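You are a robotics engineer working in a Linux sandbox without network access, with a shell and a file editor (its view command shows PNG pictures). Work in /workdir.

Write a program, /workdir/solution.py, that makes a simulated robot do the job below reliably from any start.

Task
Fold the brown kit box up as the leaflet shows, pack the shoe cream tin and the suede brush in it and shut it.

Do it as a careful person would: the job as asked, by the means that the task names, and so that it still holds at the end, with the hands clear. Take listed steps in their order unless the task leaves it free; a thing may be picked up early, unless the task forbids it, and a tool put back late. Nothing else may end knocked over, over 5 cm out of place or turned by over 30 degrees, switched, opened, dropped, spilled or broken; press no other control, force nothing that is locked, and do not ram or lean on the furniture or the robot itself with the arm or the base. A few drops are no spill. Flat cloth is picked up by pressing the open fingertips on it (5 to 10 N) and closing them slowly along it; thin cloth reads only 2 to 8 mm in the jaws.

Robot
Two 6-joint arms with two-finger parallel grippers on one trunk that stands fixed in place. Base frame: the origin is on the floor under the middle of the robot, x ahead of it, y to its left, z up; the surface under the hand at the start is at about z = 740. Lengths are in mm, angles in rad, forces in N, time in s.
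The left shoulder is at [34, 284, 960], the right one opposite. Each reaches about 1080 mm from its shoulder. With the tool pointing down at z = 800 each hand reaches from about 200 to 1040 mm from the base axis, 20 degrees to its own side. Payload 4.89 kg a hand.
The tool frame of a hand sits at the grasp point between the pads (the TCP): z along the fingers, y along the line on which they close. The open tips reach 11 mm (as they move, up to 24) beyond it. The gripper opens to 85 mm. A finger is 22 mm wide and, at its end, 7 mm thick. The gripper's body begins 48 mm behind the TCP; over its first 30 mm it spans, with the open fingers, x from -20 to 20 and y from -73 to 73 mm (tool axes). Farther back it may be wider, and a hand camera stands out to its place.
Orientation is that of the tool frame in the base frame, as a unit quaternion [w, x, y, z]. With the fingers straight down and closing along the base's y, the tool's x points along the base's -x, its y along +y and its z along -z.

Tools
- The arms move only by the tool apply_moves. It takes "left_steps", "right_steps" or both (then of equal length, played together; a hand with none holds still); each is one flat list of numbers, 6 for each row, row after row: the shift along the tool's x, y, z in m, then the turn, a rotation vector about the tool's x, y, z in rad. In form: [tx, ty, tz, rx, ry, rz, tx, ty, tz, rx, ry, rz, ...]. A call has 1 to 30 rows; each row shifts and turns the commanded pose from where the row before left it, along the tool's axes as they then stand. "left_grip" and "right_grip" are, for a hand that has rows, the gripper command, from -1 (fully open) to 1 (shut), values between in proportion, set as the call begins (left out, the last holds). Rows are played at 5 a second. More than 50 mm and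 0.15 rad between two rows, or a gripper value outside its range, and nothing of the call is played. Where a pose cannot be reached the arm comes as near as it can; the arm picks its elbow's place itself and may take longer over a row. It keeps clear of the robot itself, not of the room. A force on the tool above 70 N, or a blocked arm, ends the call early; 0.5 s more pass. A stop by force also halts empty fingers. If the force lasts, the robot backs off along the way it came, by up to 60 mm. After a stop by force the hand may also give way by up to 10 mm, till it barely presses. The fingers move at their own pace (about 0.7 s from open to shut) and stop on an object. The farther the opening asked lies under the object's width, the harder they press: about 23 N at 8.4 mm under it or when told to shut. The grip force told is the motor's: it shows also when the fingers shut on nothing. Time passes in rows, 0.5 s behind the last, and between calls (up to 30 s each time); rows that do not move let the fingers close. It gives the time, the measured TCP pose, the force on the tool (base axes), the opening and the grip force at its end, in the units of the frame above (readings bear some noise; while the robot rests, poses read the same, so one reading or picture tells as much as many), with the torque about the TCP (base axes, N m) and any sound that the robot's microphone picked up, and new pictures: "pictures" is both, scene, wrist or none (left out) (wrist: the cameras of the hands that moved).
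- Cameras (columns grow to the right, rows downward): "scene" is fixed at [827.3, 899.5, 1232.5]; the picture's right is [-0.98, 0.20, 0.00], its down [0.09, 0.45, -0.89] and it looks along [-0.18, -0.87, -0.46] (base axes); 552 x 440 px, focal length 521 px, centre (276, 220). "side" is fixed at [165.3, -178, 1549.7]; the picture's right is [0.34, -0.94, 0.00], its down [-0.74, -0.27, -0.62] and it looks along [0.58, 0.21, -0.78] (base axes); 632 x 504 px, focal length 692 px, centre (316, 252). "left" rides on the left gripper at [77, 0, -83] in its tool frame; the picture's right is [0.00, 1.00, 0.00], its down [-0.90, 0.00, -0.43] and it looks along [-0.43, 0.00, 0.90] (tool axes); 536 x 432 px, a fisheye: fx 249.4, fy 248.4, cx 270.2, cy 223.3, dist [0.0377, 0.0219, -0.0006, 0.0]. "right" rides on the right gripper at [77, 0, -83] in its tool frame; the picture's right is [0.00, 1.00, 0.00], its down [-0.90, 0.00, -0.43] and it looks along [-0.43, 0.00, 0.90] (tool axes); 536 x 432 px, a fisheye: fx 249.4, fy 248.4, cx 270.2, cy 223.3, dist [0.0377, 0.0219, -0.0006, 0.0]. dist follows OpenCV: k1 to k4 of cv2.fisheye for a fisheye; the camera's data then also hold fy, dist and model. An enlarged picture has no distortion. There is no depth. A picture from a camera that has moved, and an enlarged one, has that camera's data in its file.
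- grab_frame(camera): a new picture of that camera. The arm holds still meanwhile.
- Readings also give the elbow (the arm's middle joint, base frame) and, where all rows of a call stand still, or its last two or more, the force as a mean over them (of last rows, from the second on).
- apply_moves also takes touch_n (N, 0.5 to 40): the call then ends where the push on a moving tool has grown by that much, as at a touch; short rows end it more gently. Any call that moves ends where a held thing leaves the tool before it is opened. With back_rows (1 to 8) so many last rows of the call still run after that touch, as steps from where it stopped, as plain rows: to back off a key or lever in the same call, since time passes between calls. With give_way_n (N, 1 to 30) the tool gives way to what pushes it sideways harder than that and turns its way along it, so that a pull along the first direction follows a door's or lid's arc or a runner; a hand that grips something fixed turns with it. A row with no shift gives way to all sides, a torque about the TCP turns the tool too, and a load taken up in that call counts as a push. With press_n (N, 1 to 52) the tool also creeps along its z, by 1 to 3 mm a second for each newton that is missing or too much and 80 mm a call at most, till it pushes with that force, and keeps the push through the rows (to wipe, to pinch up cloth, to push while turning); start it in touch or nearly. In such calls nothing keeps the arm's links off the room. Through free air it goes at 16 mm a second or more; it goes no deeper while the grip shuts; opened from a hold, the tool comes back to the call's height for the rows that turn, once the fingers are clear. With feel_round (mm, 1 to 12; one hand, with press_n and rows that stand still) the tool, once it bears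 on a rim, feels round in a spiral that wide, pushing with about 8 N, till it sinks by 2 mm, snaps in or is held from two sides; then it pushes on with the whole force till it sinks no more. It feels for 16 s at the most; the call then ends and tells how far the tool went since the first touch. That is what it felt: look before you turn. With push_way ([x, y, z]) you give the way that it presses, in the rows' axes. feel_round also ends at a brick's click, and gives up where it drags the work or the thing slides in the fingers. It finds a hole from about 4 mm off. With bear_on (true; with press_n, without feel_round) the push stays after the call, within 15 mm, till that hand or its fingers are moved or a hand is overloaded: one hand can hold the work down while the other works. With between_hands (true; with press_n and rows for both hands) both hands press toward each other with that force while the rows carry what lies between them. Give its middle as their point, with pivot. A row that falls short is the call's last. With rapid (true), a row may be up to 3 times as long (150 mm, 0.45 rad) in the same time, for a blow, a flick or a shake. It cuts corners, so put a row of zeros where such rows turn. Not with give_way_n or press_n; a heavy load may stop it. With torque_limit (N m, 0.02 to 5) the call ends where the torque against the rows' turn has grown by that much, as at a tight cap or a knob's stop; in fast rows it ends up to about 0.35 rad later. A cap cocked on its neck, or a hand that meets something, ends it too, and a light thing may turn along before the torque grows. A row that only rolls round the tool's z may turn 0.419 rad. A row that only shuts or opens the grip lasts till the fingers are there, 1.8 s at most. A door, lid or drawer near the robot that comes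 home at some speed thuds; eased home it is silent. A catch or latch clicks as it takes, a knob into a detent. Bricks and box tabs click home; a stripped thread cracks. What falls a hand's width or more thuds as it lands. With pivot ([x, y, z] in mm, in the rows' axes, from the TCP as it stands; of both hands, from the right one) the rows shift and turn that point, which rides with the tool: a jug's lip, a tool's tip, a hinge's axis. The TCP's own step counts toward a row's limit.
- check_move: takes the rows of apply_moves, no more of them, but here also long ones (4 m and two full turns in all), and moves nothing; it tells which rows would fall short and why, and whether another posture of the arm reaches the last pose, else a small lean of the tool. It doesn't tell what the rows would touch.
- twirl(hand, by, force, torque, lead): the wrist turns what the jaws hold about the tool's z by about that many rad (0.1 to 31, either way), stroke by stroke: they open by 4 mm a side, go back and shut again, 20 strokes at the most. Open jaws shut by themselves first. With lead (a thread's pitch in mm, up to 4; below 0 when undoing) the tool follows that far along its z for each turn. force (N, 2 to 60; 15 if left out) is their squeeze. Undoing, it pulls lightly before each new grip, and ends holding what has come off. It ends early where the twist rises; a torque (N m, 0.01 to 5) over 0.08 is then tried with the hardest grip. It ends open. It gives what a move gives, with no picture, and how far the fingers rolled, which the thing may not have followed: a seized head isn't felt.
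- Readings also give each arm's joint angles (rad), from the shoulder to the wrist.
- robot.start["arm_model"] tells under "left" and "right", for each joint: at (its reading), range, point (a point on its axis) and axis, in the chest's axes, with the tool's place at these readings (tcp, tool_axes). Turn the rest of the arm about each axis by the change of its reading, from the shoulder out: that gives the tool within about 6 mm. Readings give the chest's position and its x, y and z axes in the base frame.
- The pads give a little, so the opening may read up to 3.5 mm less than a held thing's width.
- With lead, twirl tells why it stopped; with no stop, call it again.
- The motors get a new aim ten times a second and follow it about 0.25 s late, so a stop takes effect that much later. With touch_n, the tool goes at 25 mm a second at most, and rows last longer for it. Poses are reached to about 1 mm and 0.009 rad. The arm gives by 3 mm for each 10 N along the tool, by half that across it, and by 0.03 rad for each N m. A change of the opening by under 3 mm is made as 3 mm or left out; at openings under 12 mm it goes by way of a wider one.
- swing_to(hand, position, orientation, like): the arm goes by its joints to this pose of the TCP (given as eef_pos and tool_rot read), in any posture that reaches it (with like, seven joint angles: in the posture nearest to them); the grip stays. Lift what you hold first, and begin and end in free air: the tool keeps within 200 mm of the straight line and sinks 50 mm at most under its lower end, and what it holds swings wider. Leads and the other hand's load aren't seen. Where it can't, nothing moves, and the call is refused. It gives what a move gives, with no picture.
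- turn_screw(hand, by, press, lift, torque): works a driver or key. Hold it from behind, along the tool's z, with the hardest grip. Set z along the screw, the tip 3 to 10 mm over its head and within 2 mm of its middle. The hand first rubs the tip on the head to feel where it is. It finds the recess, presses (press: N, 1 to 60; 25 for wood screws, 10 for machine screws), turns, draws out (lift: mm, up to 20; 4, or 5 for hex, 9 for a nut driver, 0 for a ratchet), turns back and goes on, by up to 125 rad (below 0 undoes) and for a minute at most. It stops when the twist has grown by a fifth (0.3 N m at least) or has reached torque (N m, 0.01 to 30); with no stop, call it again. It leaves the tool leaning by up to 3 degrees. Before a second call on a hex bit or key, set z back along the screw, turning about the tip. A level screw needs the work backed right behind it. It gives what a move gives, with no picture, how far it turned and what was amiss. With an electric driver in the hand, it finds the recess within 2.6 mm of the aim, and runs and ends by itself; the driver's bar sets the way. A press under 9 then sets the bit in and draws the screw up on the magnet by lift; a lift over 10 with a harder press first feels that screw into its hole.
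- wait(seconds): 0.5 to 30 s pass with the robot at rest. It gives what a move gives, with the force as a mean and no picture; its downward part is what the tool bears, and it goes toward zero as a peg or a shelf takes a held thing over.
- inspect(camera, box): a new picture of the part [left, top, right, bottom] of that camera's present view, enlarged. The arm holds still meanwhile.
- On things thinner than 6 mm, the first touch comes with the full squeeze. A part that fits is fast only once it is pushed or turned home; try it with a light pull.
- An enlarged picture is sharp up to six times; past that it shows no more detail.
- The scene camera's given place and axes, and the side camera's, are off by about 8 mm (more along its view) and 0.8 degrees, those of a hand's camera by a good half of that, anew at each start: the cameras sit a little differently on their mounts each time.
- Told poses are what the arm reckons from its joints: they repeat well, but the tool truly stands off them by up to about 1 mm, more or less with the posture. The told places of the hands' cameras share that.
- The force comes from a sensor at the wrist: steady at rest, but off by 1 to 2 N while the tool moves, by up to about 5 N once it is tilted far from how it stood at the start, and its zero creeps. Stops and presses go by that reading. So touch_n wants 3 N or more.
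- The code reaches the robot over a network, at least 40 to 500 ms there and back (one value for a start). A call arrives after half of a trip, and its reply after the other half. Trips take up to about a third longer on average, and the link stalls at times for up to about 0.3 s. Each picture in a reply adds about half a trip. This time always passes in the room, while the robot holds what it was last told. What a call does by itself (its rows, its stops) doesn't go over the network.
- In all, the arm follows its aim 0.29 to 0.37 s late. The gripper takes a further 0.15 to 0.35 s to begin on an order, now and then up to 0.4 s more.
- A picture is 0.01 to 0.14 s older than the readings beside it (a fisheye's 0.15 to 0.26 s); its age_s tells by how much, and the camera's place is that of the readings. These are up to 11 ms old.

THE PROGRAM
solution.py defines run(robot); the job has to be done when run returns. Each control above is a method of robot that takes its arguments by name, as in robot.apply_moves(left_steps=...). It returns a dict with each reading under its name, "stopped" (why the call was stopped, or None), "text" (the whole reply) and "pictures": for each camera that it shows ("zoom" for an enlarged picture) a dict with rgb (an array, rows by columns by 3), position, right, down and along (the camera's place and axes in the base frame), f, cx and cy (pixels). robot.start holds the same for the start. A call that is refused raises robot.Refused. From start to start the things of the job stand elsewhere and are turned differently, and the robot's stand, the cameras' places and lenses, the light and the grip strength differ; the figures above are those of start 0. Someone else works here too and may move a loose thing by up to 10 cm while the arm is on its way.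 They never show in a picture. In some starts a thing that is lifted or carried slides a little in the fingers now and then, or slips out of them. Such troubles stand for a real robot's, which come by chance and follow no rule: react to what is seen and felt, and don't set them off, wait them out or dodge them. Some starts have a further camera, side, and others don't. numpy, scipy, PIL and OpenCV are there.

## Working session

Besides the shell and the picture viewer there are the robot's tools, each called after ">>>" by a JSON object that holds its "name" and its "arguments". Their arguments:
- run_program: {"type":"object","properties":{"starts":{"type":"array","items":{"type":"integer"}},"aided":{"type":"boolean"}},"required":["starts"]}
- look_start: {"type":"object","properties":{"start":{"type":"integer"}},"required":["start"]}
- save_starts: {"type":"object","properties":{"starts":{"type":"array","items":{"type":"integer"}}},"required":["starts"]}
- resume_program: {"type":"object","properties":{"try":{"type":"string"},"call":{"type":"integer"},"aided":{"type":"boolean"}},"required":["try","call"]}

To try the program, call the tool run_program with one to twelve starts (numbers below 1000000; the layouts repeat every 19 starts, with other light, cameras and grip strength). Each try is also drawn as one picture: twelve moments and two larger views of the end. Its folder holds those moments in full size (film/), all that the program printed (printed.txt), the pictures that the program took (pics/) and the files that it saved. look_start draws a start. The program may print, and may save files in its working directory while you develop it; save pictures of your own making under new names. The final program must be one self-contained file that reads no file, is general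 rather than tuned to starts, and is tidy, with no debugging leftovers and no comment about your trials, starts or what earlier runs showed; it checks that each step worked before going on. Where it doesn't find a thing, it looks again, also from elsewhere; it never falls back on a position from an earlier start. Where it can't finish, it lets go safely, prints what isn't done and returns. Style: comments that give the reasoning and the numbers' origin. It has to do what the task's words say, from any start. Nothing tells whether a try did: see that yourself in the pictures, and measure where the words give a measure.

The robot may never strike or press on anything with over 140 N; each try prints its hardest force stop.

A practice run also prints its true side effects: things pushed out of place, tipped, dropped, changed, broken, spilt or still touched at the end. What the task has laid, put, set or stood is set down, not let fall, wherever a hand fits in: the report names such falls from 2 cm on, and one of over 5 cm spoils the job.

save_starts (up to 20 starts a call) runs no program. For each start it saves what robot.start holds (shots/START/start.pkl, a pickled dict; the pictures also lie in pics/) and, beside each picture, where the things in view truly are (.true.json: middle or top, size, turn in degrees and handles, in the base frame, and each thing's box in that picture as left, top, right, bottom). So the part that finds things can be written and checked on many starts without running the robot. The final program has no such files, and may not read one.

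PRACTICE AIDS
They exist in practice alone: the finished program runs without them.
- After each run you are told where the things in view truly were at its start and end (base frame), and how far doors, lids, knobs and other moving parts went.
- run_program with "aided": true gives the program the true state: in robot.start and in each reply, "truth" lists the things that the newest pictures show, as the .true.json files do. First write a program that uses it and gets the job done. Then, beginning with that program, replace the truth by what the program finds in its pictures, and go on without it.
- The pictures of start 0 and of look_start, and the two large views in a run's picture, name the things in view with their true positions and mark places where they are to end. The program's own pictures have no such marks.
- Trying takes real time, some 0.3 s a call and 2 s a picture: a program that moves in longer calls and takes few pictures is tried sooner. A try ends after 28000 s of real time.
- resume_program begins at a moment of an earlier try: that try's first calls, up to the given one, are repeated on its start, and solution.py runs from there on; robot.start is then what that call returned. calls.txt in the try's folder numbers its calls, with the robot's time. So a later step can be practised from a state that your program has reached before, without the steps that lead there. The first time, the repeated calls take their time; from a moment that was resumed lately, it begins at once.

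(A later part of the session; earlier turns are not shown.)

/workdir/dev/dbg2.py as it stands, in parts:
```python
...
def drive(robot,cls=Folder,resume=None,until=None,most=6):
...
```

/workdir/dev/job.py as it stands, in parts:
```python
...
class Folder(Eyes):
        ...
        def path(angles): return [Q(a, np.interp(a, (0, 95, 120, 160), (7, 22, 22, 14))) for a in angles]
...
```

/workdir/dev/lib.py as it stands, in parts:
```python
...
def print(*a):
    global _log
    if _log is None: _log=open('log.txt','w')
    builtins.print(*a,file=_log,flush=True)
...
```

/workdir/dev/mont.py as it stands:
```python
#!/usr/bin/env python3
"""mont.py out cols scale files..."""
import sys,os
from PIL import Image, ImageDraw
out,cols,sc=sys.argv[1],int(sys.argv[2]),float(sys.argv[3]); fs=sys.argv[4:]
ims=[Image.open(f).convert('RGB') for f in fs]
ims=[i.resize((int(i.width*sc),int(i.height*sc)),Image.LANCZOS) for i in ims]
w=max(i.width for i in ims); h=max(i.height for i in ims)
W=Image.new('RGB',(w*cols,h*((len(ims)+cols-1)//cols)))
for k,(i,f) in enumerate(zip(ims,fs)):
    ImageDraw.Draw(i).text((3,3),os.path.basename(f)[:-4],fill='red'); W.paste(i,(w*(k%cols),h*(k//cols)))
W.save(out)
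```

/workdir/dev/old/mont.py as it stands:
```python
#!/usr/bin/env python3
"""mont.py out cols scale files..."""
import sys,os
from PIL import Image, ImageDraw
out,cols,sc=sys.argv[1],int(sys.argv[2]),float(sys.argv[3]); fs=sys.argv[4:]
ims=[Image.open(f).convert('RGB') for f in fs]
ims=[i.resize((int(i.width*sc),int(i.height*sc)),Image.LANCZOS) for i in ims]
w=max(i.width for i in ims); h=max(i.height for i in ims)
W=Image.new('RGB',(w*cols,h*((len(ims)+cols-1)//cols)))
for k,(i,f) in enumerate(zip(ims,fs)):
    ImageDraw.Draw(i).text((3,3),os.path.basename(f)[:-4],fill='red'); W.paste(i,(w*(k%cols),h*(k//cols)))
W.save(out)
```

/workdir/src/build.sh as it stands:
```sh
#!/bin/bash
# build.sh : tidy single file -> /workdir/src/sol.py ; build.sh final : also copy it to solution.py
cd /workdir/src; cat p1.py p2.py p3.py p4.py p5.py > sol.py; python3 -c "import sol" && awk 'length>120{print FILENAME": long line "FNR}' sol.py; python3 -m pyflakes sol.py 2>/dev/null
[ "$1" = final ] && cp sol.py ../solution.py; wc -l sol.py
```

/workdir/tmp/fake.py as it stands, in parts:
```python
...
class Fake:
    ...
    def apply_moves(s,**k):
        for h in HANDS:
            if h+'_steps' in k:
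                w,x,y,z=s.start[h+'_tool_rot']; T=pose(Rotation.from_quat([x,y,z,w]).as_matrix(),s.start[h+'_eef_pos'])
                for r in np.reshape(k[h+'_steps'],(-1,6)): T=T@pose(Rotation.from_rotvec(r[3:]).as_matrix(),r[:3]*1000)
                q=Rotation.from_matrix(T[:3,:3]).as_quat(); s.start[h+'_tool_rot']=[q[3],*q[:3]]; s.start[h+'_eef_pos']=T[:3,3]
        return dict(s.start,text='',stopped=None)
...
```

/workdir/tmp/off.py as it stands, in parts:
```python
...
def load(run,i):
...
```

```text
truly, at the start (base frame, mm): brown kit box middle [711.0, 156.0, 741.0], turned -62.0 degrees; shoe cream tin middle [524.0, -30.0, 750.0], turned -145.0 degrees; brown kit box inside top [713.0, 156.0, 743.0], turned -62.0 degrees; suede brush middle [713.0, -100.0, 752.0], turned -55.0 degrees; brown kit box left side middle [655.0, 264.0, 741.0], turned to -0.0 degrees (shut 90.0, open 0.0); brown kit box right front ear middle [673.0, -2.0, 741.0], turned to -0.0 degrees (shut 90.0, open 0.0); brown kit box left back ear middle [749.0, 313.0, 741.0], turned to 0.0 degrees (shut 90.0, open 0.0); brown kit box inner wall middle [565.0, 79.0, 741.0], turned to -0.0 degrees (shut 90.0, open 0.0); brown kit box left front ear middle [559.0, 214.0, 741.0], turned to -0.0 degrees (shut 90.0, open 0.0); brown kit box wall top middle [591.0, 92.0, 741.0], turned to -0.0 degrees (shut 90.0, open 0.0); brown kit box front wall middle [616.0, 106.0, 741.0], turned to -0.0 degrees (shut 90.0, open 0.0); brown kit box back wall middle [806.0, 205.0, 741.0], turned to -0.0 degrees (shut 90.0, open 0.0); brown kit box left lid wing middle [848.0, 353.0, 741.0], turned to 0.0 degrees (shut 90.0, open 0.0); brown kit box right side middle [768.0, 47.0, 741.0], turned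 to 0.0 degrees (shut 90.0, open 0.0); brown kit box lid middle [897.0, 253.0, 741.0], turned to 0.0 degrees (shut 90.0, open 0.0); brown kit box right back ear middle [862.0, 97.0, 741.0], turned to 0.0 degrees (shut 90.0, open 0.0)
truly, at the end (base frame, mm): brown kit box middle [726.0, 48.0, 741.0], turned 17.0 degrees; shoe cream tin middle [687.0, 35.0, 753.0], turned 81.0 degrees; brown kit box inside top [726.0, 49.0, 743.0], turned 17.0 degrees; suede brush middle [771.0, 59.0, 755.0], turned -74.0 degrees; brown kit box wall top middle [749.0, -28.0, 793.0], turned to 89.9 degrees (shut 90.0, open 0.0); brown kit box lid middle [724.0, 54.0, 791.0], turned to 93.3 degrees (shut 90.0, open 0.0); brown kit box lid flap middle [747.0, -20.0, 769.0], turned to 86.4 degrees (shut 90.0, open 0.0); brown kit box inner wall middle [748.0, -24.0, 767.0], turned to 89.3 degrees (shut 90.0, open 0.0); brown kit box front wall middle [750.0, -31.0, 767.0], turned to 89.4 degrees (shut 90.0, open 0.0); brown kit box right front ear middle [813.0, -8.0, 767.0], turned to 89.6 degrees (shut 90.0, open 0.0); brown kit box left front ear middle [685.0, -47.0, 766.0], turned to 89.6 degrees (shut 90.0, open 0.0); brown kit box right lid wing middle [813.0, 78.0, 772.0], turned to 90.6 degrees (shut 90.0, open 0.0); brown kit box left lid wing middle [638.0, 25.0, 772.0], turned to 92.6 degrees (shut 90.0, open 0.0); brown kit box right side middle [818.0, 76.0, 767.0], turned to 89.9 degrees (shut 90.0, open 0.0); brown kit box left side middle [634.0, 19.0, 767.0], turned to 91.0 degrees (shut 90.0, open 0.0); brown kit box back wall middle [702.0, 127.0, 767.0], turned to 87.6 degrees (shut 90.0, open 0.0)
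truly, parts that move: brown kit box left side turns from 90 (shut) to 0 (open) degrees: -0 at the start, -0 to 141.9 on the way, 91 at the end; brown kit box right front ear turns from 90 (shut) to 0 (open) degrees: -0 at the start, -20.6 to 166.9 on the way, 89.6 at the end; brown kit box left back ear turns from 90 (shut) to 0 (open) degrees: 0 at the start, -15.6 to 164.9 on the way, 89.5 at the end; brown kit box inner wall turns from 90 (shut) to 0 (open) degrees: -0 at the start, -0 to 108.7 on the way, 89.3 at the end; brown kit box left front ear turns from 90 (shut) to 0 (open) degrees: -0 at the start, -15.7 to 169.5 on the way, 89.6 at the end; brown kit box wall top turns from 90 (shut) to 0 (open) degrees: -0 at the start, -0 to 98.7 on the way, 89.9 at the end; brown kit box front wall turns from 90 (shut) to 0 (open) degrees: -0 at the start, -0 to 91.4 on the way, 89.4 at the end; brown kit box back wall turns from 90 (shut) to 0 (open) degrees: -0 at the start, -0.1 to 90.5 on the way, 87.6 at the end
first side up: not yet
The box is folded, packed and shut.

start 109: the program ran to its end; ended at 813 s after 351 calls; force stops 0; side effects: none; picture: runs/060_start109/film.png
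truly, at the start (base frame, mm): brown kit box middle [697.0, 6.0, 741.0], turned -53.0 degrees; shoe cream tin middle [445.0, -166.0, 750.0], turned -126.0 degrees; brown kit box inside top [698.0, 7.0, 743.0], turned -53.0 degrees; suede brush middle [588.0, -245.0, 752.0], turned 109.0 degrees; brown kit box left side middle [623.0, 104.0, 741.0], turned to 0.0 degrees (shut 90.0, open 0.0); brown kit box left front ear middle [537.0, 39.0, 741.0], turned to -0.0 degrees (shut 90.0, open 0.0); brown kit box left back ear middle [709.0, 167.0, 741.0], turned to 0.0 degrees (shut 90.0, open 0.0); leaflet middle [872.0, -255.0, 873.0], turned -148.0 degrees; brown kit box right front ear middle [684.0, -156.0, 741.0], turned to -0.0 degrees (shut 90.0, open 0.0); brown kit box front wall middle [611.0, -58.0, 741.0], turned to -0.0 degrees (shut 90.0, open 0.0); brown kit box wall top middle [587.0, -76.0, 741.0], turned to -0.0 degrees (shut 90.0, open 0.0); brown kit box inner wall middle [565.0, -93.0, 741.0], turned to -0.0 degrees (shut 90.0, open 0.0); brown kit box back wall middle [782.0, 70.0, 741.0], turned to -0.0 degrees (shut 90.0, open 0.0); brown kit box left lid wing middle [800.0, 223.0, 741.0], turned to 0.0 degrees (shut 90.0, open 0.0); brown kit box right side middle [770.0, -92.0, 741.0], turned to 0.0 degrees (shut 90.0, open 0.0)
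truly, at the end (base frame, mm): brown kit box middle [689.0, 3.0, 741.0], turned -54.0 degrees; shoe cream tin middle [667.0, 34.0, 753.0], turned -30.0 degrees; brown kit box inside top [690.0, 4.0, 743.0], turned -54.0 degrees; suede brush middle [716.0, -34.0, 755.0], turned 35.0 degrees; brown kit box wall top middle [625.0, -42.0, 792.0], turned to 91.0 degrees (shut 90.0, open 0.0); brown kit box lid middle [694.0, 8.0, 792.0], turned to 92.5 degrees (shut 90.0, open 0.0); brown kit box lid flap middle [631.0, -37.0, 771.0], turned to 87.1 degrees (shut 90.0, open 0.0); brown kit box inner wall middle [628.0, -40.0, 767.0], turned to 88.2 degrees (shut 90.0, open 0.0); brown kit box front wall middle [622.0, -44.0, 767.0], turned to 89.4 degrees (shut 90.0, open 0.0); brown kit box right front ear middle [664.0, -97.0, 767.0], turned to 89.6 degrees (shut 90.0, open 0.0); brown kit box left front ear middle [586.0, 13.0, 767.0], turned to 89.6 degrees (shut 90.0, open 0.0); brown kit box left lid wing middle [638.0, 80.0, 773.0], turned to 90.8 degrees (shut 90.0, open 0.0); brown kit box right lid wing middle [745.0, -69.0, 773.0], turned to 89.1 degrees (shut 90.0, open 0.0); brown kit box left side middle [633.0, 82.0, 767.0], turned to 90.2 degrees (shut 90.0, open 0.0); brown kit box right side middle [745.0, -75.0, 767.0], turned to 89.3 degrees (shut 90.0, open 0.0); brown kit box back wall middle [756.0, 52.0, 767.0], turned to 87.5 degrees (shut 90.0, open 0.0)
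truly, parts that move: brown kit box left side turns from 90 (shut) to 0 (open) degrees: 0 at the start, 0 to 143.5 on the way, 90.2 at the end; brown kit box left front ear turns from 90 (shut) to 0 (open) degrees: -0 at the start, -19.8 to 161.2 on the way, 89.6 at the end; brown kit box left back ear turns from 90 (shut) to 0 (open) degrees: 0 at the start, -19.8 to 160.1 on the way, 89.5 at the end; brown kit box right front ear turns from 90 (shut) to 0 (open) degrees: -0 at the start, -11.9 to 162.5 on the way, 89.6 at the end; brown kit box front wall turns from 90 (shut) to 0 (open) degrees: -0 at the start, -0 to 91.2 on the way, 89.4 at the end; brown kit box wall top turns from 90 (shut) to 0 (open) degrees: -0 at the start, -0 to 97.8 on the way, 91 at the end; brown kit box inner wall turns from 90 (shut) to 0 (open) degrees: -0 at the start, -0 to 109.1 on the way, 88.2 at the end; brown kit box back wall turns from 90 (shut) to 0 (open) degrees: -0 at the start, -0 to 90.5 on the way, 87.5 at the end
The box is folded, packed and shut.

start 110: the program ran to its end; ended at 980 s after 377 calls; force stops 0; side effects: none; picture: runs/060_start110/film.png
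truly, at the start (base frame, mm): brown kit box middle [622.0, 68.0, 741.0], turned -54.0 degrees; shoe cream tin middle [335.0, -33.0, 750.0], turned -142.0 degrees; brown kit box inside top [623.0, 69.0, 743.0], turned -54.0 degrees; suede brush middle [436.0, -123.0, 752.0], turned 87.0 degrees; brown kit box left back ear middle [635.0, 230.0, 741.0], turned to 0.0 degrees (shut 90.0, open 0.0); brown kit box left lid wing middle [727.0, 284.0, 741.0], turned to 0.0 degrees (shut 90.0, open 0.0); brown kit box right front ear middle [608.0, -94.0, 741.0], turned to -0.0 degrees (shut 90.0, open 0.0); brown kit box back wall middle [708.0, 132.0, 741.0], turned to -0.0 degrees (shut 90.0, open 0.0); brown kit box lid middle [790.0, 192.0, 741.0], turned to 0.0 degrees (shut 90.0, open 0.0); brown kit box left side middle [549.0, 166.0, 741.0], turned to 0.0 degrees (shut 90.0, open 0.0); brown kit box inner wall middle [490.0, -30.0, 741.0], turned to -0.0 degrees (shut 90.0, open 0.0); brown kit box wall top middle [512.0, -13.0, 741.0], turned to -0.0 degrees (shut 90.0, open 0.0); brown kit box front wall middle [536.0, 4.0, 741.0], turned to -0.0 degrees (shut 90.0, open 0.0); brown kit box lid flap middle [869.0, 250.0, 741.0], turned to 0.0 degrees (shut 90.0, open 0.0); brown kit box right side middle [695.0, -30.0, 741.0], turned to 0.0 degrees (shut 90.0, open 0.0); brown kit box right lid wing middle [859.0, 105.0, 741.0], turned to 0.0 degrees (shut 90.0, open 0.0)
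truly, at the end (base frame, mm): brown kit box middle [576.0, 129.0, 741.0], turned -54.0 degrees; shoe cream tin middle [554.0, 161.0, 753.0], turned -46.0 degrees; brown kit box inside top [578.0, 130.0, 743.0], turned -54.0 degrees; suede brush middle [603.0, 94.0, 755.0], turned 35.0 degrees; brown kit box wall top middle [513.0, 82.0, 793.0], turned to 89.7 degrees (shut 90.0, open 0.0); brown kit box lid middle [581.0, 132.0, 792.0], turned to 91.6 degrees (shut 90.0, open 0.0); brown kit box lid flap middle [520.0, 87.0, 771.0], turned to 88.2 degrees (shut 90.0, open 0.0); brown kit box inner wall middle [516.0, 84.0, 767.0], turned to 89.5 degrees (shut 90.0, open 0.0); brown kit box front wall middle [511.0, 80.0, 767.0], turned to 89.4 degrees (shut 90.0, open 0.0); brown kit box right front ear middle [553.0, 28.0, 767.0], turned to 89.6 degrees (shut 90.0, open 0.0); brown kit box left front ear middle [474.0, 136.0, 766.0], turned to 89.6 degrees (shut 90.0, open 0.0); brown kit box left lid wing middle [525.0, 204.0, 773.0], turned to 92.6 degrees (shut 90.0, open 0.0); brown kit box right lid wing middle [633.0, 57.0, 773.0], turned to 92.9 degrees (shut 90.0, open 0.0); brown kit box left side middle [519.0, 206.0, 767.0], turned to 91.1 degrees (shut 90.0, open 0.0); brown kit box right side middle [634.0, 51.0, 767.0], turned to 89.2 degrees (shut 90.0, open 0.0); brown kit box back wall middle [643.0, 178.0, 767.0], turned to 88.4 degrees (shut 90.0, open 0.0)
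truly, parts that move: brown kit box left back ear turns from 90 (shut) to 0 (open) degrees: 0 at the start, -20.9 to 162.9 on the way, 89.5 at the end; brown kit box left lid wing turns from 90 (shut) to 0 (open) degrees: 0 at the start, 0 to 164 on the way, 92.6 at the end; brown kit box right front ear turns from 90 (shut) to 0 (open) degrees: -0 at the start, -18.9 to 160.9 on the way, 89.6 at the end; brown kit box back wall turns from 90 (shut) to 0 (open) degrees: -0 at the start, -0 to 90.5 on the way, 88.4 at the end; brown kit box lid turns from 90 (shut) to 0 (open) degrees: 0 at the start, -0.6 to 91.6 on the way, 91.6 at the end; brown kit box left side turns from 90 (shut) to 0 (open) degrees: 0 at the start, 0 to 143.9 on the way, 91.1 at the end; brown kit box inner wall turns from 90 (shut) to 0 (open) degrees: -0 at the start, -0 to 108.9 on the way, 89.5 at the end; brown kit box wall top turns from 90 (shut) to 0 (open) degrees: -0 at the start, -0 to 98.5 on the way, 89.7 at the end
The box is folded, packed and shut.

start 111: the program ran to its end; ended at 824 s after 386 calls; force stops 0; side effects: none; picture: runs/060_start111/film.png
truly, at the start (base frame, mm): brown kit box middle [681.0, 167.0, 741.0], turned -51.0 degrees; shoe cream tin middle [439.0, 59.0, 750.0], turned -159.0 degrees; brown kit box inside top [682.0, 168.0, 743.0], turned -51.0 degrees; suede brush middle [524.0, -5.0, 752.0], turned -64.0 degrees; brown kit box right front ear middle [673.0, 5.0, 741.0], turned to -0.0 degrees (shut 90.0, open 0.0); brown kit box inner wall middle [552.0, 65.0, 741.0], turned to -0.0 degrees (shut 90.0, open 0.0); brown kit box wall top middle [574.0, 83.0, 741.0], turned to -0.0 degrees (shut 90.0, open 0.0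); brown kit box front wall middle [597.0, 101.0, 741.0], turned to -0.0 degrees (shut 90.0, open 0.0); brown kit box left side middle [604.0, 263.0, 741.0], turned to 0.0 degrees (shut 90.0, open 0.0); brown kit box left front ear middle [520.0, 196.0, 741.0], turned to -0.0 degrees (shut 90.0, open 0.0); brown kit box right side middle [757.0, 72.0, 741.0], turned to 0.0 degrees (shut 90.0, open 0.0); brown kit box left back ear middle [688.0, 329.0, 741.0], turned to 0.0 degrees (shut 90.0, open 0.0); brown kit box left lid wing middle [777.0, 387.0, 741.0], turned to 0.0 degrees (shut 90.0, open 0.0); brown kit box back wall middle [764.0, 234.0, 741.0], turned to -0.0 degrees (shut 90.0, open 0.0); brown kit box right back ear middle [840.0, 138.0, 741.0], turned to 0.0 degrees (shut 90.0, open 0.0)
truly, at the end (base frame, mm): brown kit box middle [670.0, 86.0, 741.0], turned 18.0 degrees; shoe cream tin middle [631.0, 73.0, 753.0], turned 69.0 degrees; brown kit box inside top [669.0, 87.0, 743.0], turned 18.0 degrees; suede brush middle [713.0, 97.0, 755.0], turned -72.0 degrees; brown kit box wall top middle [695.0, 11.0, 793.0], turned to 84.5 degrees (shut 90.0, open 0.0); brown kit box lid middle [668.0, 92.0, 792.0], turned to 92.8 degrees (shut 90.0, open 0.0); brown kit box lid flap middle [692.0, 19.0, 770.0], turned to 86.9 degrees (shut 90.0, open 0.0); brown kit box inner wall middle [694.0, 15.0, 768.0], turned to 94.7 degrees (shut 90.0, open 0.0); brown kit box front wall middle [696.0, 8.0, 767.0], turned to 89.5 degrees (shut 90.0, open 0.0); brown kit box right front ear middle [759.0, 33.0, 767.0], turned to 89.6 degrees (shut 90.0, open 0.0); brown kit box left front ear middle [631.0, -10.0, 766.0], turned to 89.6 degrees (shut 90.0, open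 0.0); brown kit box right lid wing middle [755.0, 118.0, 772.0], turned to 91.6 degrees (shut 90.0, open 0.0); brown kit box left lid wing middle [582.0, 61.0, 772.0], turned to 92.4 degrees (shut 90.0, open 0.0); brown kit box right side middle [762.0, 116.0, 767.0], turned to 89.4 degrees (shut 90.0, open 0.0); brown kit box left side middle [579.0, 55.0, 767.0], turned to 91.3 degrees (shut 90.0, open 0.0); brown kit box back wall middle [644.0, 164.0, 767.0], turned to 87.5 degrees (shut 90.0, open 0.0)
truly, parts that move: brown kit box right front ear turns from 90 (shut) to 0 (open) degrees: -0 at the start, -16.3 to 163.3 on the way, 89.6 at the end; brown kit box inner wall turns from 90 (shut) to 0 (open) degrees: -0 at the start, -0 to 109.4 on the way, 94.7 at the end; brown kit box wall top turns from 90 (shut) to 0 (open) degrees: -0 at the start, -0 to 97.5 on the way, 84.5 at the end; brown kit box front wall turns from 90 (shut) to 0 (open) degrees: -0 at the start, -0 to 90.6 on the way, 89.5 at the end; brown kit box left side turns from 90 (shut) to 0 (open) degrees: 0 at the start, 0 to 144.5 on the way, 91.3 at the end; brown kit box left front ear turns from 90 (shut) to 0 (open) degrees: -0 at the start, -22.4 to 170.9 on the way, 89.6 at the end; brown kit box right side turns from 90 (shut) to 0 (open) degrees: 0 at the start, 0 to 142.2 on the way, 89.4 at the end; brown kit box left back ear turns from 90 (shut) to 0 (open) degrees: 0 at the start, -22.3 to 166.6 on the way, 89.5 at the end
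The box is folded, packed and shut.
```

```bash
cd /workdir
ls runs/060_start105 runs/060_start105/film | head -30; grep -n "" runs/060_start105/calls.txt | sed -n '300,330p' | cut -c1-200
```

```text
runs/060_start105:
calls.txt
film
film.png
pics
printed.txt
solution.py

runs/060_start105/film:
00_0s.png
01_51s.png
02_128s.png
03_190s.png
04_270s.png
05_358s.png
06_492s.png
07_573s.png
08_635s.png
09_715s.png
10_888s.png
11_905s.png
300:300 692.5 s grab_frame
301:301 693.0 s grab_frame
302:302 693.5 s grab_frame
303:303 695.4 s apply_moves
304:304 696.5 s apply_moves
305:305 702.7 s apply_moves
306:306 704.6 s apply_moves
307:307 707.7 s apply_moves
308:308 710.2 s apply_moves
309:309 712.3 s apply_moves
310:310 713.8 s apply_moves
311:311 714.2 s grab_frame
312:312 714.7 s grab_frame
313:313 715.2 s grab_frame
314:314 720.5 s apply_moves
315:315 725.7 s apply_moves
316:316 726.0 s grab_frame
317:317 730.8 s apply_moves
318:318 731.1 s grab_frame
319:319 736.4 s apply_moves
320:320 740.1 s apply_moves
321:321 740.5 s grab_frame
322:322 745.2 s apply_moves
323:323 745.5 s grab_frame
324:324 749.5 s apply_moves
325:325 757.2 s apply_moves
326:326 757.5 s grab_frame
327:327 760.0 s apply_moves
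328:328 762.7 s apply_moves
329:329 765.2 s apply_moves
330:330 767.1 s apply_moves
```

```bash
cd /workdir && ls runs/060_start105/pics | grep png | tail -52 | head -32 | tr '\n' ' '; sed -n '290,300p' runs/060_start105/calls.txt | tr '\n' ';'
```

```text
262_scene.png 266_left.png 267_right.png 268_scene.png 287_left.png 288_right.png 289_scene.png 292_left.png 293_right.png 294_scene.png 311_left.png 312_right.png 313_scene.png 316_left.png 317_right.png 318_scene.png 324_left.png 325_right.png 326_scene.png 328_right.png 335_left.png 336_right.png 337_scene.png 346_left.png 347_right.png 348_scene.png 351_left.png 353_left.png 356_right.png 358_right.png 362_right.png 368_left.png 290 666.1 s grab_frame;291 666.6 s grab_frame;292 672.0 s apply_moves;293 672.4 s grab_frame;294 674.8 s apply_moves;295 677.5 s apply_moves;296 679.9 s apply_moves;297 681.8 s apply_moves;298 689.9 s apply_moves;299 692.2 s apply_moves;300 692.5 s grab_frame;
```

```bash
cd /workdir/runs/060_start105/pics && for f in 324_left 328_right 335_left 346_left 351_left 353_left 356_right 358_right 362_right; do python3 -c "
import json;d=json.load(open('$f.json'));print('$f',{k:d[k] for k in d if k in('time_s','position')})"; done; python3 /workdir/dev/mont.py /workdir/tmp/m.png 3 0.75 328_right.png 336_right.png 337_scene.png 347_right.png 348_scene.png 362_right.png
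```

```text
324_left {'position': [536.7, 79.8, 1013.3]}
328_right {'position': [436.1, -214.9, 941.2]}
335_left {'position': [536.7, 79.8, 1013.2]}
346_left {'position': [536.4, 79.6, 1014.2]}
351_left {'position': [336.1, -177.1, 1152.5]}
353_left {'position': [491.1, -13.2, 1151.6]}
356_right {'position': [408.2, -306.0, 1153.2]}
358_right {'position': [355.1, -96.3, 1152.4]}
362_right {'position': [433.1, -217.8, 940.2]}
```

View /workdir/tmp/m.png

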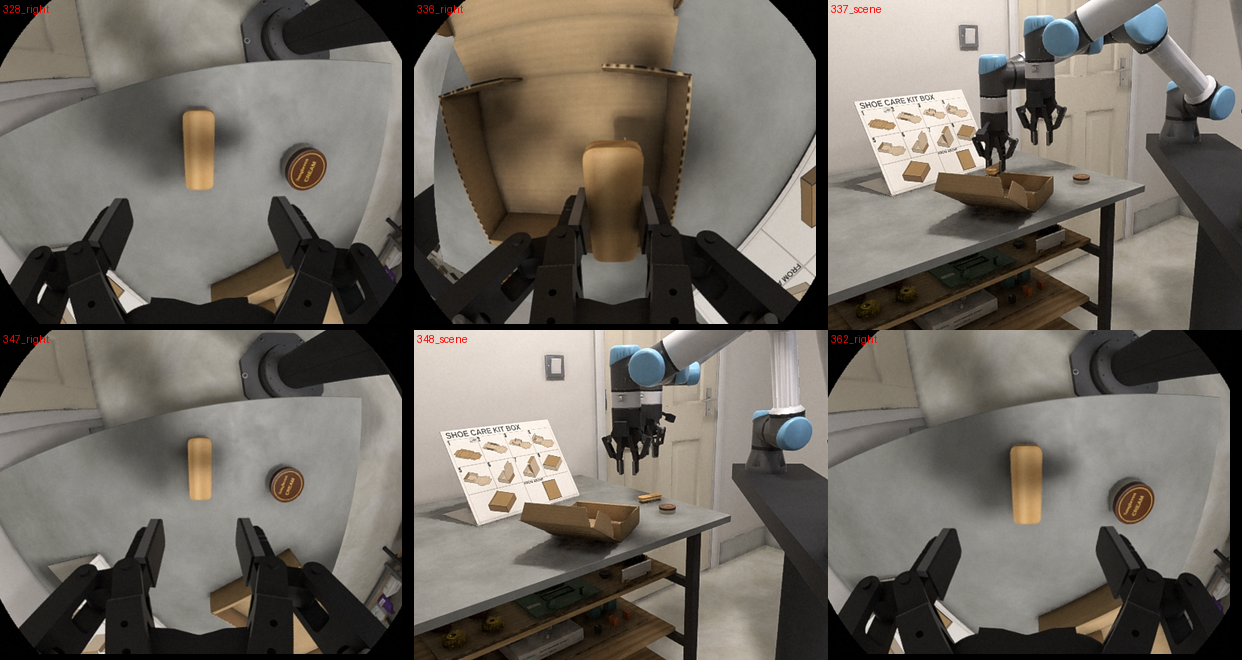

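```bash
cd /workdir && cat > solution.py <<'EOF'
import sys; sys.path.insert(0,'/workdir/dev')
from dbg2 import *
def run(robot):
    if robot.start['time_s']>600:
        f=open('out.txt','w'); print(robot.start['text'],robot.start['stopped'],file=f)
        r=robot.apply_moves(right_steps=[0,0,0.00275,0,0,0]*12+[0]*6,touch_n=4); print(r['text'],repr(r['stopped']),file=f); f.close()
    else: drive(robot,until=2)
EOF
```

```text
(no output)
```

>>> {"name": "resume_program", "arguments": {"try": "060_start105", "call": 303}}

```text
start 105: the program ran to its end; ended at 699 s after 1 calls; force stops 0; side effects: kit brush is still touched; picture: runs/061_start105/film.png
truly, at the start (base frame, mm): brown kit box middle [652.0, 113.0, 741.0], turned -13.0 degrees; shoe cream tin middle [443.0, -56.0, 750.0], turned -157.0 degrees; brown kit box inside top [653.0, 115.0, 743.0], turned -13.0 degrees; suede brush middle [498.0, -171.0, 752.0], turned 35.0 degrees; brown kit box left back ear middle [558.0, 245.0, 741.0], turned to 0.0 degrees (shut 90.0, open 0.0); brown kit box left lid wing middle [592.0, 346.0, 741.0], turned to 0.0 degrees (shut 90.0, open 0.0); brown kit box back wall middle [677.0, 218.0, 741.0], turned to -0.0 degrees (shut 90.0, open 0.0); brown kit box left side middle [533.0, 141.0, 741.0], turned to 0.0 degrees (shut 90.0, open 0.0); brown kit box lid middle [700.0, 317.0, 741.0], turned to -0.0 degrees (shut 90.0, open 0.0); brown kit box inner wall middle [614.0, -47.0, 741.0], turned to -0.0 degrees (shut 90.0, open 0.0); brown kit box wall top middle [621.0, -19.0, 741.0], turned to -0.0 degrees (shut 90.0, open 0.0); brown kit box lid flap middle [722.0, 412.0, 741.0], turned to 0.0 degrees (shut 90.0, open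 0.0); brown kit box front wall middle [628.0, 9.0, 741.0], turned to -0.0 degrees (shut 90.0, open 0.0); brown kit box right front ear middle [746.0, -19.0, 741.0], turned to -0.0 degrees (shut 90.0, open 0.0); brown kit box left front ear middle [509.0, 37.0, 741.0], turned to -0.0 degrees (shut 90.0, open 0.0); brown kit box right back ear middle [795.0, 189.0, 741.0], turned to 0.0 degrees (shut 90.0, open 0.0)
truly, at the end (base frame, mm): brown kit box middle [643.0, 111.0, 741.0], turned -14.0 degrees; shoe cream tin middle [443.0, -56.0, 750.0], turned -157.0 degrees; brown kit box inside top [643.0, 113.0, 743.0], turned -14.0 degrees; suede brush middle [686.0, 99.0, 791.0], turned -105.0 degrees; brown kit box right side middle [736.0, 87.0, 767.0], turned to 89.2 degrees (shut 90.0, open 0.0); brown kit box right front ear middle [688.0, 19.0, 767.0], turned to 89.6 degrees (shut 90.0, open 0.0); brown kit box wall top middle [623.0, 35.0, 793.0], turned to 89.5 degrees (shut 90.0, open 0.0); brown kit box right back ear middle [729.0, 173.0, 767.0], turned to 84.6 degrees (shut 90.0, open 0.0); brown kit box inner wall middle [624.0, 39.0, 767.0], turned to 89.7 degrees (shut 90.0, open 0.0); brown kit box front wall middle [622.0, 32.0, 767.0], turned to 89.4 degrees (shut 90.0, open 0.0); brown kit box back wall middle [669.0, 212.0, 754.0], turned to 30.0 degrees (shut 90.0, open 0.0); brown kit box left front ear middle [558.0, 52.0, 767.0], turned to 89.6 degrees (shut 90.0, open 0.0); brown kit box left back ear middle [597.0, 206.0, 767.0], turned to 86.6 degrees (shut 90.0, open 0.0); brown kit box left side middle [550.0, 135.0, 767.0], turned to 90.9 degrees (shut 90.0, open 0.0); brown kit box right lid wing middle [777.0, 268.0, 823.0], turned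 to 92.0 degrees (shut 90.0, open 0.0); brown kit box lid middle [691.0, 298.0, 805.0], turned to -0.6 degrees (shut 90.0, open 0.0)
truly, parts that move: brown kit box left back ear turns from 90 (shut) to 0 (open) degrees: 0 at the start, -18.1 to 163.7 on the way, 86.6 at the end; brown kit box left lid wing turns from 90 (shut) to 0 (open) degrees: 0 at the start, -0.1 to 166 on the way, 91 at the end; brown kit box back wall turns from 90 (shut) to 0 (open) degrees: -0 at the start, -0 to 87.4 on the way, 30 at the end; brown kit box left side turns from 90 (shut) to 0 (open) degrees: 0 at the start, 0 to 142.9 on the way, 90.9 at the end; brown kit box lid turns from 90 (shut) to 0 (open) degrees: -0 at the start, -0.6 to 0.6 on the way, -0.6 at the end; brown kit box inner wall turns from 90 (shut) to 0 (open) degrees: -0 at the start, -0 to 108.7 on the way, 89.7 at the end; brown kit box wall top turns from 90 (shut) to 0 (open) degrees: -0 at the start, -0 to 97.6 on the way, 89.5 at the end; brown kit box lid flap turns from 90 (shut) to 0 (open) degrees: 0 at the start, 0 to 122.3 on the way, 66.9 at the end
```

```bash
cd /workdir; grep -v "joint angles\|chest\|torque" runs/061_start105/out.txt | cut -c1-420
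```

```text
time_s: 695.4
left_eef_pos: [554.2, 154.5, 930.3]
left_tool_rot: [-0.009, -0.614, 0.79, 0.009]
left_ft_force: [0.3, -0.1, 0.0]
left_gripper_width: 30.0
left_grip_force: 0.0
left_elbow: [165.2, 385.9, 1370.0]
right_eef_pos: [685.5, 100.4, 806.9]
right_tool_rot: [0.0, 0.79, 0.613, -0.003]
right_ft_force: [0.1, -0.2, -0.3]
right_gripper_width: 30.0
right_grip_force: 26.7
right_elbow: [354.8, -240.0, 1207.9]
right hand out of reach, approached as far as the arm can: row 3 (row 3: the arm would meet the other arm; short by 12.0 mm and 0.0 rad)
right joints allow a turn about the tool's z of: [0.698, -5.236]
time_s: 699.0
left_eef_pos: [554.2, 154.5, 930.3]
left_tool_rot: [-0.009, -0.614, 0.79, 0.009]
left_ft_force: [0.1, -0.1, 0.1]
left_gripper_width: 30.0
left_grip_force: 0.2
left_elbow: [165.2, 385.9, 1370.0]
right_eef_pos: [685.5, 100.4, 807.0]
right_tool_rot: [0.0, 0.79, 0.613, -0.003]
right_ft_force: [0.2, -0.1, 0.0]
right_gripper_width: 30.0
right_grip_force: 26.7
right_elbow: [354.8, -240.0, 1207.9]
right joints allow a turn about the tool's z of: [0.698, -5.236]
```

```bash
cd /workdir; for d in runs/05[0-6]_*; do grep -A1 -H "out of reach" $d/log.txt | cut -c6-175; done | head -30
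```

```text
050_start1/log.txt:  ![295]  right hand out of reach, approached as far as the arm can: row 11 (row 11: joint 3 at its end (1 is at the sho
050_start1/log.txt-  look 0.23 [0.36 0.32 0.   0.19]
050_start10/log.txt:  ![293]  left hand out of reach, approached as far as the arm can: row 4 (row 4: the arm would meet the other arm; shor
050_start10/log.txt-  look 0.1 [0.99 1.23 0.   0.33]
050_start17/log.txt:  ![280]  right hand out of reach, approached as far as the arm can: row 13 (row 13: joint 3 at its end (1 is at the sho
050_start17/log.txt-  look 0.49 [0.37 0.38 0.   0.17]

050_start17/log.txt:  ![296]  right hand out of reach, approached as far as the arm can: row 2 (row 2: joint 6 at its end (1 is at the shoul
050_start17/log.txt- [296] carry:398 R(129.9,-451.3,289.3) F(0.0,-0.4,0.1) w85  

050_start17/log.txt:  ![298]  right hand out of reach, approached as far as the arm can: row 6 (row 6: joint 6 at its end (1 is at the shoul
050_start17/log.txt- [298] carry:399 R(132.5,-451.2,272.5) F(-1.0,-0.1,0.3)   

050_start17/log.txt:  ![309]  right hand out of reach, approached as far as the arm can: row 20 (row 20: joint 3 at its end (1 is at the sho
050_start17/log.txt-  look 0.41 [0.35 0.32 0.   0.16]
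056_start56/log.txt:  ![289]  left hand out of reach, approached as far as the arm can: row 6 (row 6: the arm would meet the other arm; shor
056_start56/log.txt- [293] LOOK l [0.03, 0.63] (1.1,0.1,0.2) d(-1.7,-0.3,-0.5) 
```

>>> {"name": "run_program", "arguments": {"starts": [102,108], "aided": true}}

```text
start 102: the program ran to its end; ended at 191 s after 72 calls; force stops 0; side effects: none; picture: runs/062_start102/film.png
truly, at the start (base frame, mm): brown kit box middle [624.0, 24.0, 741.0], turned -58.0 degrees; shoe cream tin middle [435.0, -154.0, 750.0], turned -134.0 degrees; brown kit box inside top [626.0, 25.0, 743.0], turned -58.0 degrees; suede brush middle [486.0, -241.0, 752.0], turned -68.0 degrees; brown kit box left back ear middle [651.0, 184.0, 741.0], turned to 0.0 degrees (shut 90.0, open 0.0); brown kit box left lid wing middle [747.0, 230.0, 741.0], turned to 0.0 degrees (shut 90.0, open 0.0); brown kit box back wall middle [716.0, 80.0, 741.0], turned to -0.0 degrees (shut 90.0, open 0.0); brown kit box left side middle [560.0, 128.0, 741.0], turned to 0.0 degrees (shut 90.0, open 0.0); brown kit box lid middle [803.0, 134.0, 741.0], turned to 0.0 degrees (shut 90.0, open 0.0); brown kit box right front ear middle [597.0, -136.0, 741.0], turned to -0.0 degrees (shut 90.0, open 0.0); brown kit box right side middle [689.0, -80.0, 741.0], turned to 0.0 degrees (shut 90.0, open 0.0); brown kit box lid flap middle [886.0, 185.0, 741.0], turned to 0.0 degrees (shut 90.0, open 0.0); brown kit box right lid wing middle [864.0, 40.0, 741.0], turned to 0.0 degrees (shut 90.0, open 0.0); brown kit box right back ear middle [779.0, -24.0, 741.0], turned to 0.0 degrees (shut 90.0, open 0.0); brown kit box left front ear middle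 [469.0, 71.0, 741.0], turned to -0.0 degrees (shut 90.0, open 0.0); brown kit box front wall middle [533.0, -32.0, 741.0], turned to -0.0 degrees (shut 90.0, open 0.0)
truly, at the end (base frame, mm): brown kit box middle [622.0, 25.0, 741.0], turned -58.0 degrees; shoe cream tin middle [435.0, -154.0, 750.0], turned -134.0 degrees; brown kit box inside top [624.0, 26.0, 743.0], turned -58.0 degrees; suede brush middle [486.0, -241.0, 752.0], turned -68.0 degrees; brown kit box left side middle [569.0, 111.0, 767.0], turned to 80.0 degrees (shut 90.0, open 0.0); brown kit box left back ear middle [657.0, 170.0, 766.0], turned to -8.1 degrees (shut 90.0, open 0.0); brown kit box left front ear middle [476.0, 57.0, 766.0], turned to -8.1 degrees (shut 90.0, open 0.0); brown kit box back wall middle [713.0, 81.0, 741.0], turned to 0.0 degrees (shut 90.0, open 0.0); brown kit box front wall middle [531.0, -32.0, 742.0], turned to 0.0 degrees (shut 90.0, open 0.0); brown kit box right side middle [676.0, -61.0, 767.0], turned to 79.1 degrees (shut 90.0, open 0.0); brown kit box wall top middle [507.0, -47.0, 742.0], turned to -0.0 degrees (shut 90.0, open 0.0); brown kit box right back ear middle [767.0, -6.0, 766.0], turned to -3.7 degrees (shut 90.0, open 0.0); brown kit box right front ear middle [586.0, -120.0, 766.0], turned to -3.7 degrees (shut 90.0, open 0.0); brown kit box inner wall middle [483.0, -62.0, 742.0], turned to -0.0 degrees (shut 90.0, open 0.0); brown kit box lid middle [800.0, 135.0, 741.0], turned to -0.0 degrees (shut 90.0, open 0.0); brown kit box left lid wing middle [744.0, 232.0, 742.0], turned to 0.0 degrees (shut 90.0, open 0.0)
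truly, parts that move: brown kit box left back ear turns from 90 (shut) to 0 (open) degrees: 0 at the start, -23.8 to 0.1 on the way, -8.1 at the end; brown kit box left lid wing turns from 90 (shut) to 0 (open) degrees: 0 at the start, 0 to 0 on the way, 0 at the end; brown kit box back wall turns from 90 (shut) to 0 (open) degrees: -0 at the start, -0 to 0.1 on the way, 0 at the end; brown kit box left side turns from 90 (shut) to 0 (open) degrees: 0 at the start, 0 to 145 on the way, 80 at the end; brown kit box lid turns from 90 (shut) to 0 (open) degrees: 0 at the start, -0.1 to 0 on the way, -0 at the end; brown kit box right front ear turns from 90 (shut) to 0 (open) degrees: -0 at the start, -17.4 to -0 on the way, -3.7 at the end; brown kit box right side turns from 90 (shut) to 0 (open) degrees: 0 at the start, 0 to 142.6 on the way, 79.1 at the end; brown kit box lid flap turns from 90 (shut) to 0 (open) degrees: 0 at the start, 0 to 0 on the way, 0 at the end

start 108: the program ran to its end; ended at 183 s after 72 calls; force stops 0; side effects: none; picture: runs/062_start108/film.png
truly, at the start (base frame, mm): brown kit box middle [711.0, 156.0, 741.0], turned -62.0 degrees; shoe cream tin middle [524.0, -30.0, 750.0], turned -145.0 degrees; brown kit box inside top [713.0, 156.0, 743.0], turned -62.0 degrees; suede brush middle [713.0, -100.0, 752.0], turned -55.0 degrees; brown kit box left side middle [655.0, 264.0, 741.0], turned to -0.0 degrees (shut 90.0, open 0.0); brown kit box right front ear middle [673.0, -2.0, 741.0], turned to -0.0 degrees (shut 90.0, open 0.0); brown kit box left back ear middle [749.0, 313.0, 741.0], turned to 0.0 degrees (shut 90.0, open 0.0); brown kit box inner wall middle [565.0, 79.0, 741.0], turned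 to -0.0 degrees (shut 90.0, open 0.0); brown kit box left front ear middle [559.0, 214.0, 741.0], turned to -0.0 degrees (shut 90.0, open 0.0); brown kit box wall top middle [591.0, 92.0, 741.0], turned to -0.0 degrees (shut 90.0, open 0.0); brown kit box front wall middle [616.0, 106.0, 741.0], turned to -0.0 degrees (shut 90.0, open 0.0); brown kit box back wall middle [806.0, 205.0, 741.0], turned to -0.0 degrees (shut 90.0, open 0.0); brown kit box left lid wing middle [848.0, 353.0, 741.0], turned to 0.0 degrees (shut 90.0, open 0.0); brown kit box right side middle [768.0, 47.0, 741.0], turned to 0.0 degrees (shut 90.0, open 0.0); brown kit box lid middle [897.0, 253.0, 741.0], turned to 0.0 degrees (shut 90.0, open 0.0); brown kit box right back ear middle [862.0, 97.0, 741.0], turned to 0.0 degrees (shut 90.0, open 0.0)
truly, at the end (base frame, mm): brown kit box middle [711.0, 154.0, 741.0], turned -62.0 degrees; shoe cream tin middle [524.0, -30.0, 750.0], turned -145.0 degrees; brown kit box inside top [712.0, 155.0, 743.0], turned -62.0 degrees; suede brush middle [713.0, -100.0, 752.0], turned -55.0 degrees; brown kit box left side middle [664.0, 244.0, 767.0], turned to 77.3 degrees (shut 90.0, open 0.0); brown kit box left front ear middle [568.0, 195.0, 766.0], turned to -0.3 degrees (shut 90.0, open 0.0); brown kit box left back ear middle [758.0, 294.0, 766.0], turned to -0.3 degrees (shut 90.0, open 0.0); brown kit box front wall middle [616.0, 104.0, 742.0], turned to 0.0 degrees (shut 90.0, open 0.0); brown kit box back wall middle [806.0, 203.0, 742.0], turned to 0.0 degrees (shut 90.0, open 0.0); brown kit box right side middle [758.0, 64.0, 767.0], turned to 78.9 degrees (shut 90.0, open 0.0); brown kit box wall top middle [590.0, 91.0, 742.0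], turned to -0.0 degrees (shut 90.0, open 0.0); brown kit box inner wall middle [565.0, 78.0, 742.0], turned to -0.0 degrees (shut 90.0, open 0.0); brown kit box right front ear middle [664.0, 12.0, 766.0], turned to -5.7 degrees (shut 90.0, open 0.0); brown kit box right back ear middle [853.0, 111.0, 766.0], turned to -5.7 degrees (shut 90.0, open 0.0); brown kit box lid middle [896.0, 251.0, 742.0], turned to -0.0 degrees (shut 90.0, open 0.0); brown kit box left lid wing middle [848.0, 351.0, 742.0], turned to 0.0 degrees (shut 90.0, open 0.0)
truly, parts that move: brown kit box left side turns from 90 (shut) to 0 (open) degrees: -0 at the start, -0 to 141.3 on the way, 77.3 at the end; brown kit box right front ear turns from 90 (shut) to 0 (open) degrees: -0 at the start, -20.2 to -0 on the way, -5.7 at the end; brown kit box left back ear turns from 90 (shut) to 0 (open) degrees: 0 at the start, -13.9 to 0 on the way, -0.3 at the end; brown kit box inner wall turns from 90 (shut) to 0 (open) degrees: -0 at the start, -0 to -0 on the way, -0 at the end; brown kit box left front ear turns from 90 (shut) to 0 (open) degrees: -0 at the start, -13.9 to -0 on the way, -0.3 at the end; brown kit box wall top turns from 90 (shut) to 0 (open) degrees: -0 at the start, -0 to -0 on the way, -0 at the end; brown kit box front wall turns from 90 (shut) to 0 (open) degrees: -0 at the start, -0 to -0 on the way, 0 at the end; brown kit box back wall turns from 90 (shut) to 0 (open) degrees: -0 at the start, -0 to 0.1 on the way, 0 at the end
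```

```bash
cd /workdir; grep -c RETRY runs/062_*/log.txt; sed -n '/== 2/,/RETRY/p' runs/062_start102/log.txt | cut -c1-125 | head -28; sed -n '/== 1/,/RETRY/p' runs/062_start108/log.txt | cut -c1-125 | head -28
```

```text
runs/062_start102/log.txt:0
runs/062_start108/log.txt:0
== 2 second side up @47 t=132 cpu=21
 plan 22 [('r', ''), ('l', 15)]
 [52] LOOK b [0.87] (-0.5,-0.1,-0.0) d(2.0,-1.0,-0.1) 
 [53] hold:1181 L(-40.5,4.3,7.3) F(0.2,-0.4,-0.1)   d(2.0,-1.0,-0.1)
 [54] bear:1177 L(-40.5,4.1,5.4) F(4.2,-0.2,33.3)   d(2.0,-1.0,-0.1)
 [55] feel_beside:1208 R(167.2,-0.3,6.5) F(-0.2,-0.3,0.5)   d(2.0,-1.0,-0.1)
  ![56] stopped in row 6 (right hand): the force on the tool changed by as much as was asked; the commanded  
 [56] feel_beside:1210 R(166.1,-1.1,0.3) F(-0.0,0.4,0.0)   d(2.0,-1.0,-0.1)
 [57] pry:1230 R(160.0,0.2,0.1) F(2.9,-0.3,1.2)   d(2.0,-1.0,-0.1)
 [58] pry:1236 R(159.9,0.3,0.2) F(7.8,-0.7,0.6)   d(1.7,-0.8,-0.0)
 [59] pry:1236 R(159.7,0.7,0.7) F(12.2,-0.1,1.1)   d(1.5,-0.9,0.1)
 [60] pry:1236 R(159.4,0.9,0.7) F(11.9,-0.0,0.9)   d(1.5,-0.9,0.1)
 [61] pry:1236 R(159.4,1.0,0.5) F(12.4,-0.5,0.8)   d(1.2,-1.2,0.1)
 [62] pry:1236 R(159.1,1.1,0.5) F(14.7,0.4,0.2)   d(0.4,-0.7,0.1)
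 [63] pry:1237 R(150.3,1.0,28.1) F(13.2,-1.2,3.9)  RS=33 d(0.2,-1.0,0.1)
 [64] pry:1240 R(162.4,0.3,8.0) F(-0.1,0.6,-0.4)  RS=10 d(0.2,-1.0,0.1)
 [65] crease:1281 R(147.8,0.6,23.0) F(10.6,-1.1,1.8)  RS=38 d(0.1,-1.2,0.1)
 [66] crease:1283 R(77.7,0.7,26.0) F(6.8,-1.8,7.6)  RBE=-15 RFE=-15 RS=142 d(-0.2,-1.0,0.2)
 [67] crease:1287 R(77.6,0.7,25.8) F(6.6,-1.5,7.3)  RBE=-17 RFE=-17 d(-0.3,-0.9,0.3)
 [68] crease:1289 R(140.2,1.1,70.1) F(-0.3,-0.1,-0.7)  RBE=-4 RFE=-4 RS=79 d(-0.3,-0.9,0.3)
 [72] LOOK b [0.88] (-2.0,-0.3,0.3) d(0.8,-1.1,-0.3) RS=78/79
END 72 t=190 BW=0 FW=0 IW=-0 LBE=-8 LFE=-8 LW=0 LS=80 LID=-0 RBE=-4 RFE=-4 RS=79 WT=-0
== 1 first side up @24 t=80 cpu=18
 plan 20 [('l', ''), ('r', 0)]
 [29] LOOK b [0.98] (0.0,0.2,-0.1) d(1.7,0.5,0.3) 
 [30] hold:1181 R(50.9,-0.3,4.4) F(-0.0,0.1,-0.1)   d(1.7,0.5,0.3)
 [31] bear:1177 R(51.0,0.1,2.7) F(-1.9,1.5,33.5)   d(1.7,0.5,0.3)
 [32] feel_beside:1208 L(-167.0,0.4,5.9) F(-0.1,-0.5,-0.4)   d(1.7,0.5,0.3)
 [33] feel_beside:1210 L(-166.7,-1.1,-8.0) F(-0.2,0.5,0.5)   d(1.7,0.5,0.3)
 [34] feel_beside:1208 L(-162.3,-0.3,5.6) F(-0.3,0.8,-0.3)   d(1.7,0.5,0.3)
 [35] feel_beside:1210 L(-161.1,-0.5,-7.2) F(-0.3,-0.1,0.8)   d(1.7,0.5,0.3)
 [36] pry:1230 L(-161.0,-0.5,-4.3) F(-5.1,-0.4,0.2)   d(1.8,0.4,0.2)
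 [37] pry:1236 L(-161.0,-0.4,-4.1) F(-12.5,-0.6,0.5)   d(1.8,0.4,0.2)
 [38] pry:1236 L(-160.9,-0.5,-4.1) F(-12.4,-1.1,0.8)   d(1.8,0.4,0.2)
 [39] pry:1236 L(-160.9,-0.5,-4.1) F(-14.6,0.9,-0.1)   d(1.8,0.4,0.2)
 [40] pry:1237 L(-146.6,-0.3,21.3) F(0.3,-0.3,-0.1)   d(1.9,0.6,0.1)
 [41] pry:1240 L(-165.0,-0.0,9.0) F(0.5,-0.5,0.5)   d(1.9,0.6,0.1)
 [42] crease:1281 L(-149.6,0.0,23.1) F(-19.9,-0.1,4.1)  LS=26 d(4.1,0.6,0.1)
 [43] crease:1283 L(-75.0,-0.1,26.2) F(-4.4,-1.1,9.4)  LBE=-12 LFE=-12 LS=141 d(5.0,0.1,0.1)
 [44] crease:1287 L(-74.8,-0.1,25.9) F(-3.6,-1.2,8.9)  LBE=-14 LFE=-14 d(5.0,0.1,0.1)
 [45] crease:1289 L(-139.9,-1.2,71.1) F(0.6,0.0,-0.3)  LBE=-0 LFE=-0 LS=77 d(4.8,0.2,0.2)
 [49] LOOK b [1.0] (2.4,-1.0,-0.2) d(2.2,0.2,0.3) LS=77/77
== 2 second side up @49 t=128 cpu=20
 plan 20 [('r', ''), ('l', 0)]
 [54] LOOK b [0.99] (-0.5,-0.3,-0.0) d(2.7,0.5,0.3) 
 [55] hold:1181 L(-50.7,0.1,3.6) F(-0.2,0.8,-0.1)   d(2.7,0.5,0.3)
 [56] bear:1177 L(-50.9,-0.5,2.6) F(0.5,-1.2,35.1)   d(2.7,0.5,0.3)
 [57] feel_beside:1208 R(166.3,-0.3,6.0) F(-0.2,0.0,0.2)   d(2.7,0.5,0.3)
  ![58] stopped in row 5 (right hand): the force on the tool changed by as much as was asked; the commanded  
 [58] feel_beside:1210 R(166.8,-0.4,0.5) F(0.3,0.4,1.8)   d(2.7,0.5,0.3)
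```

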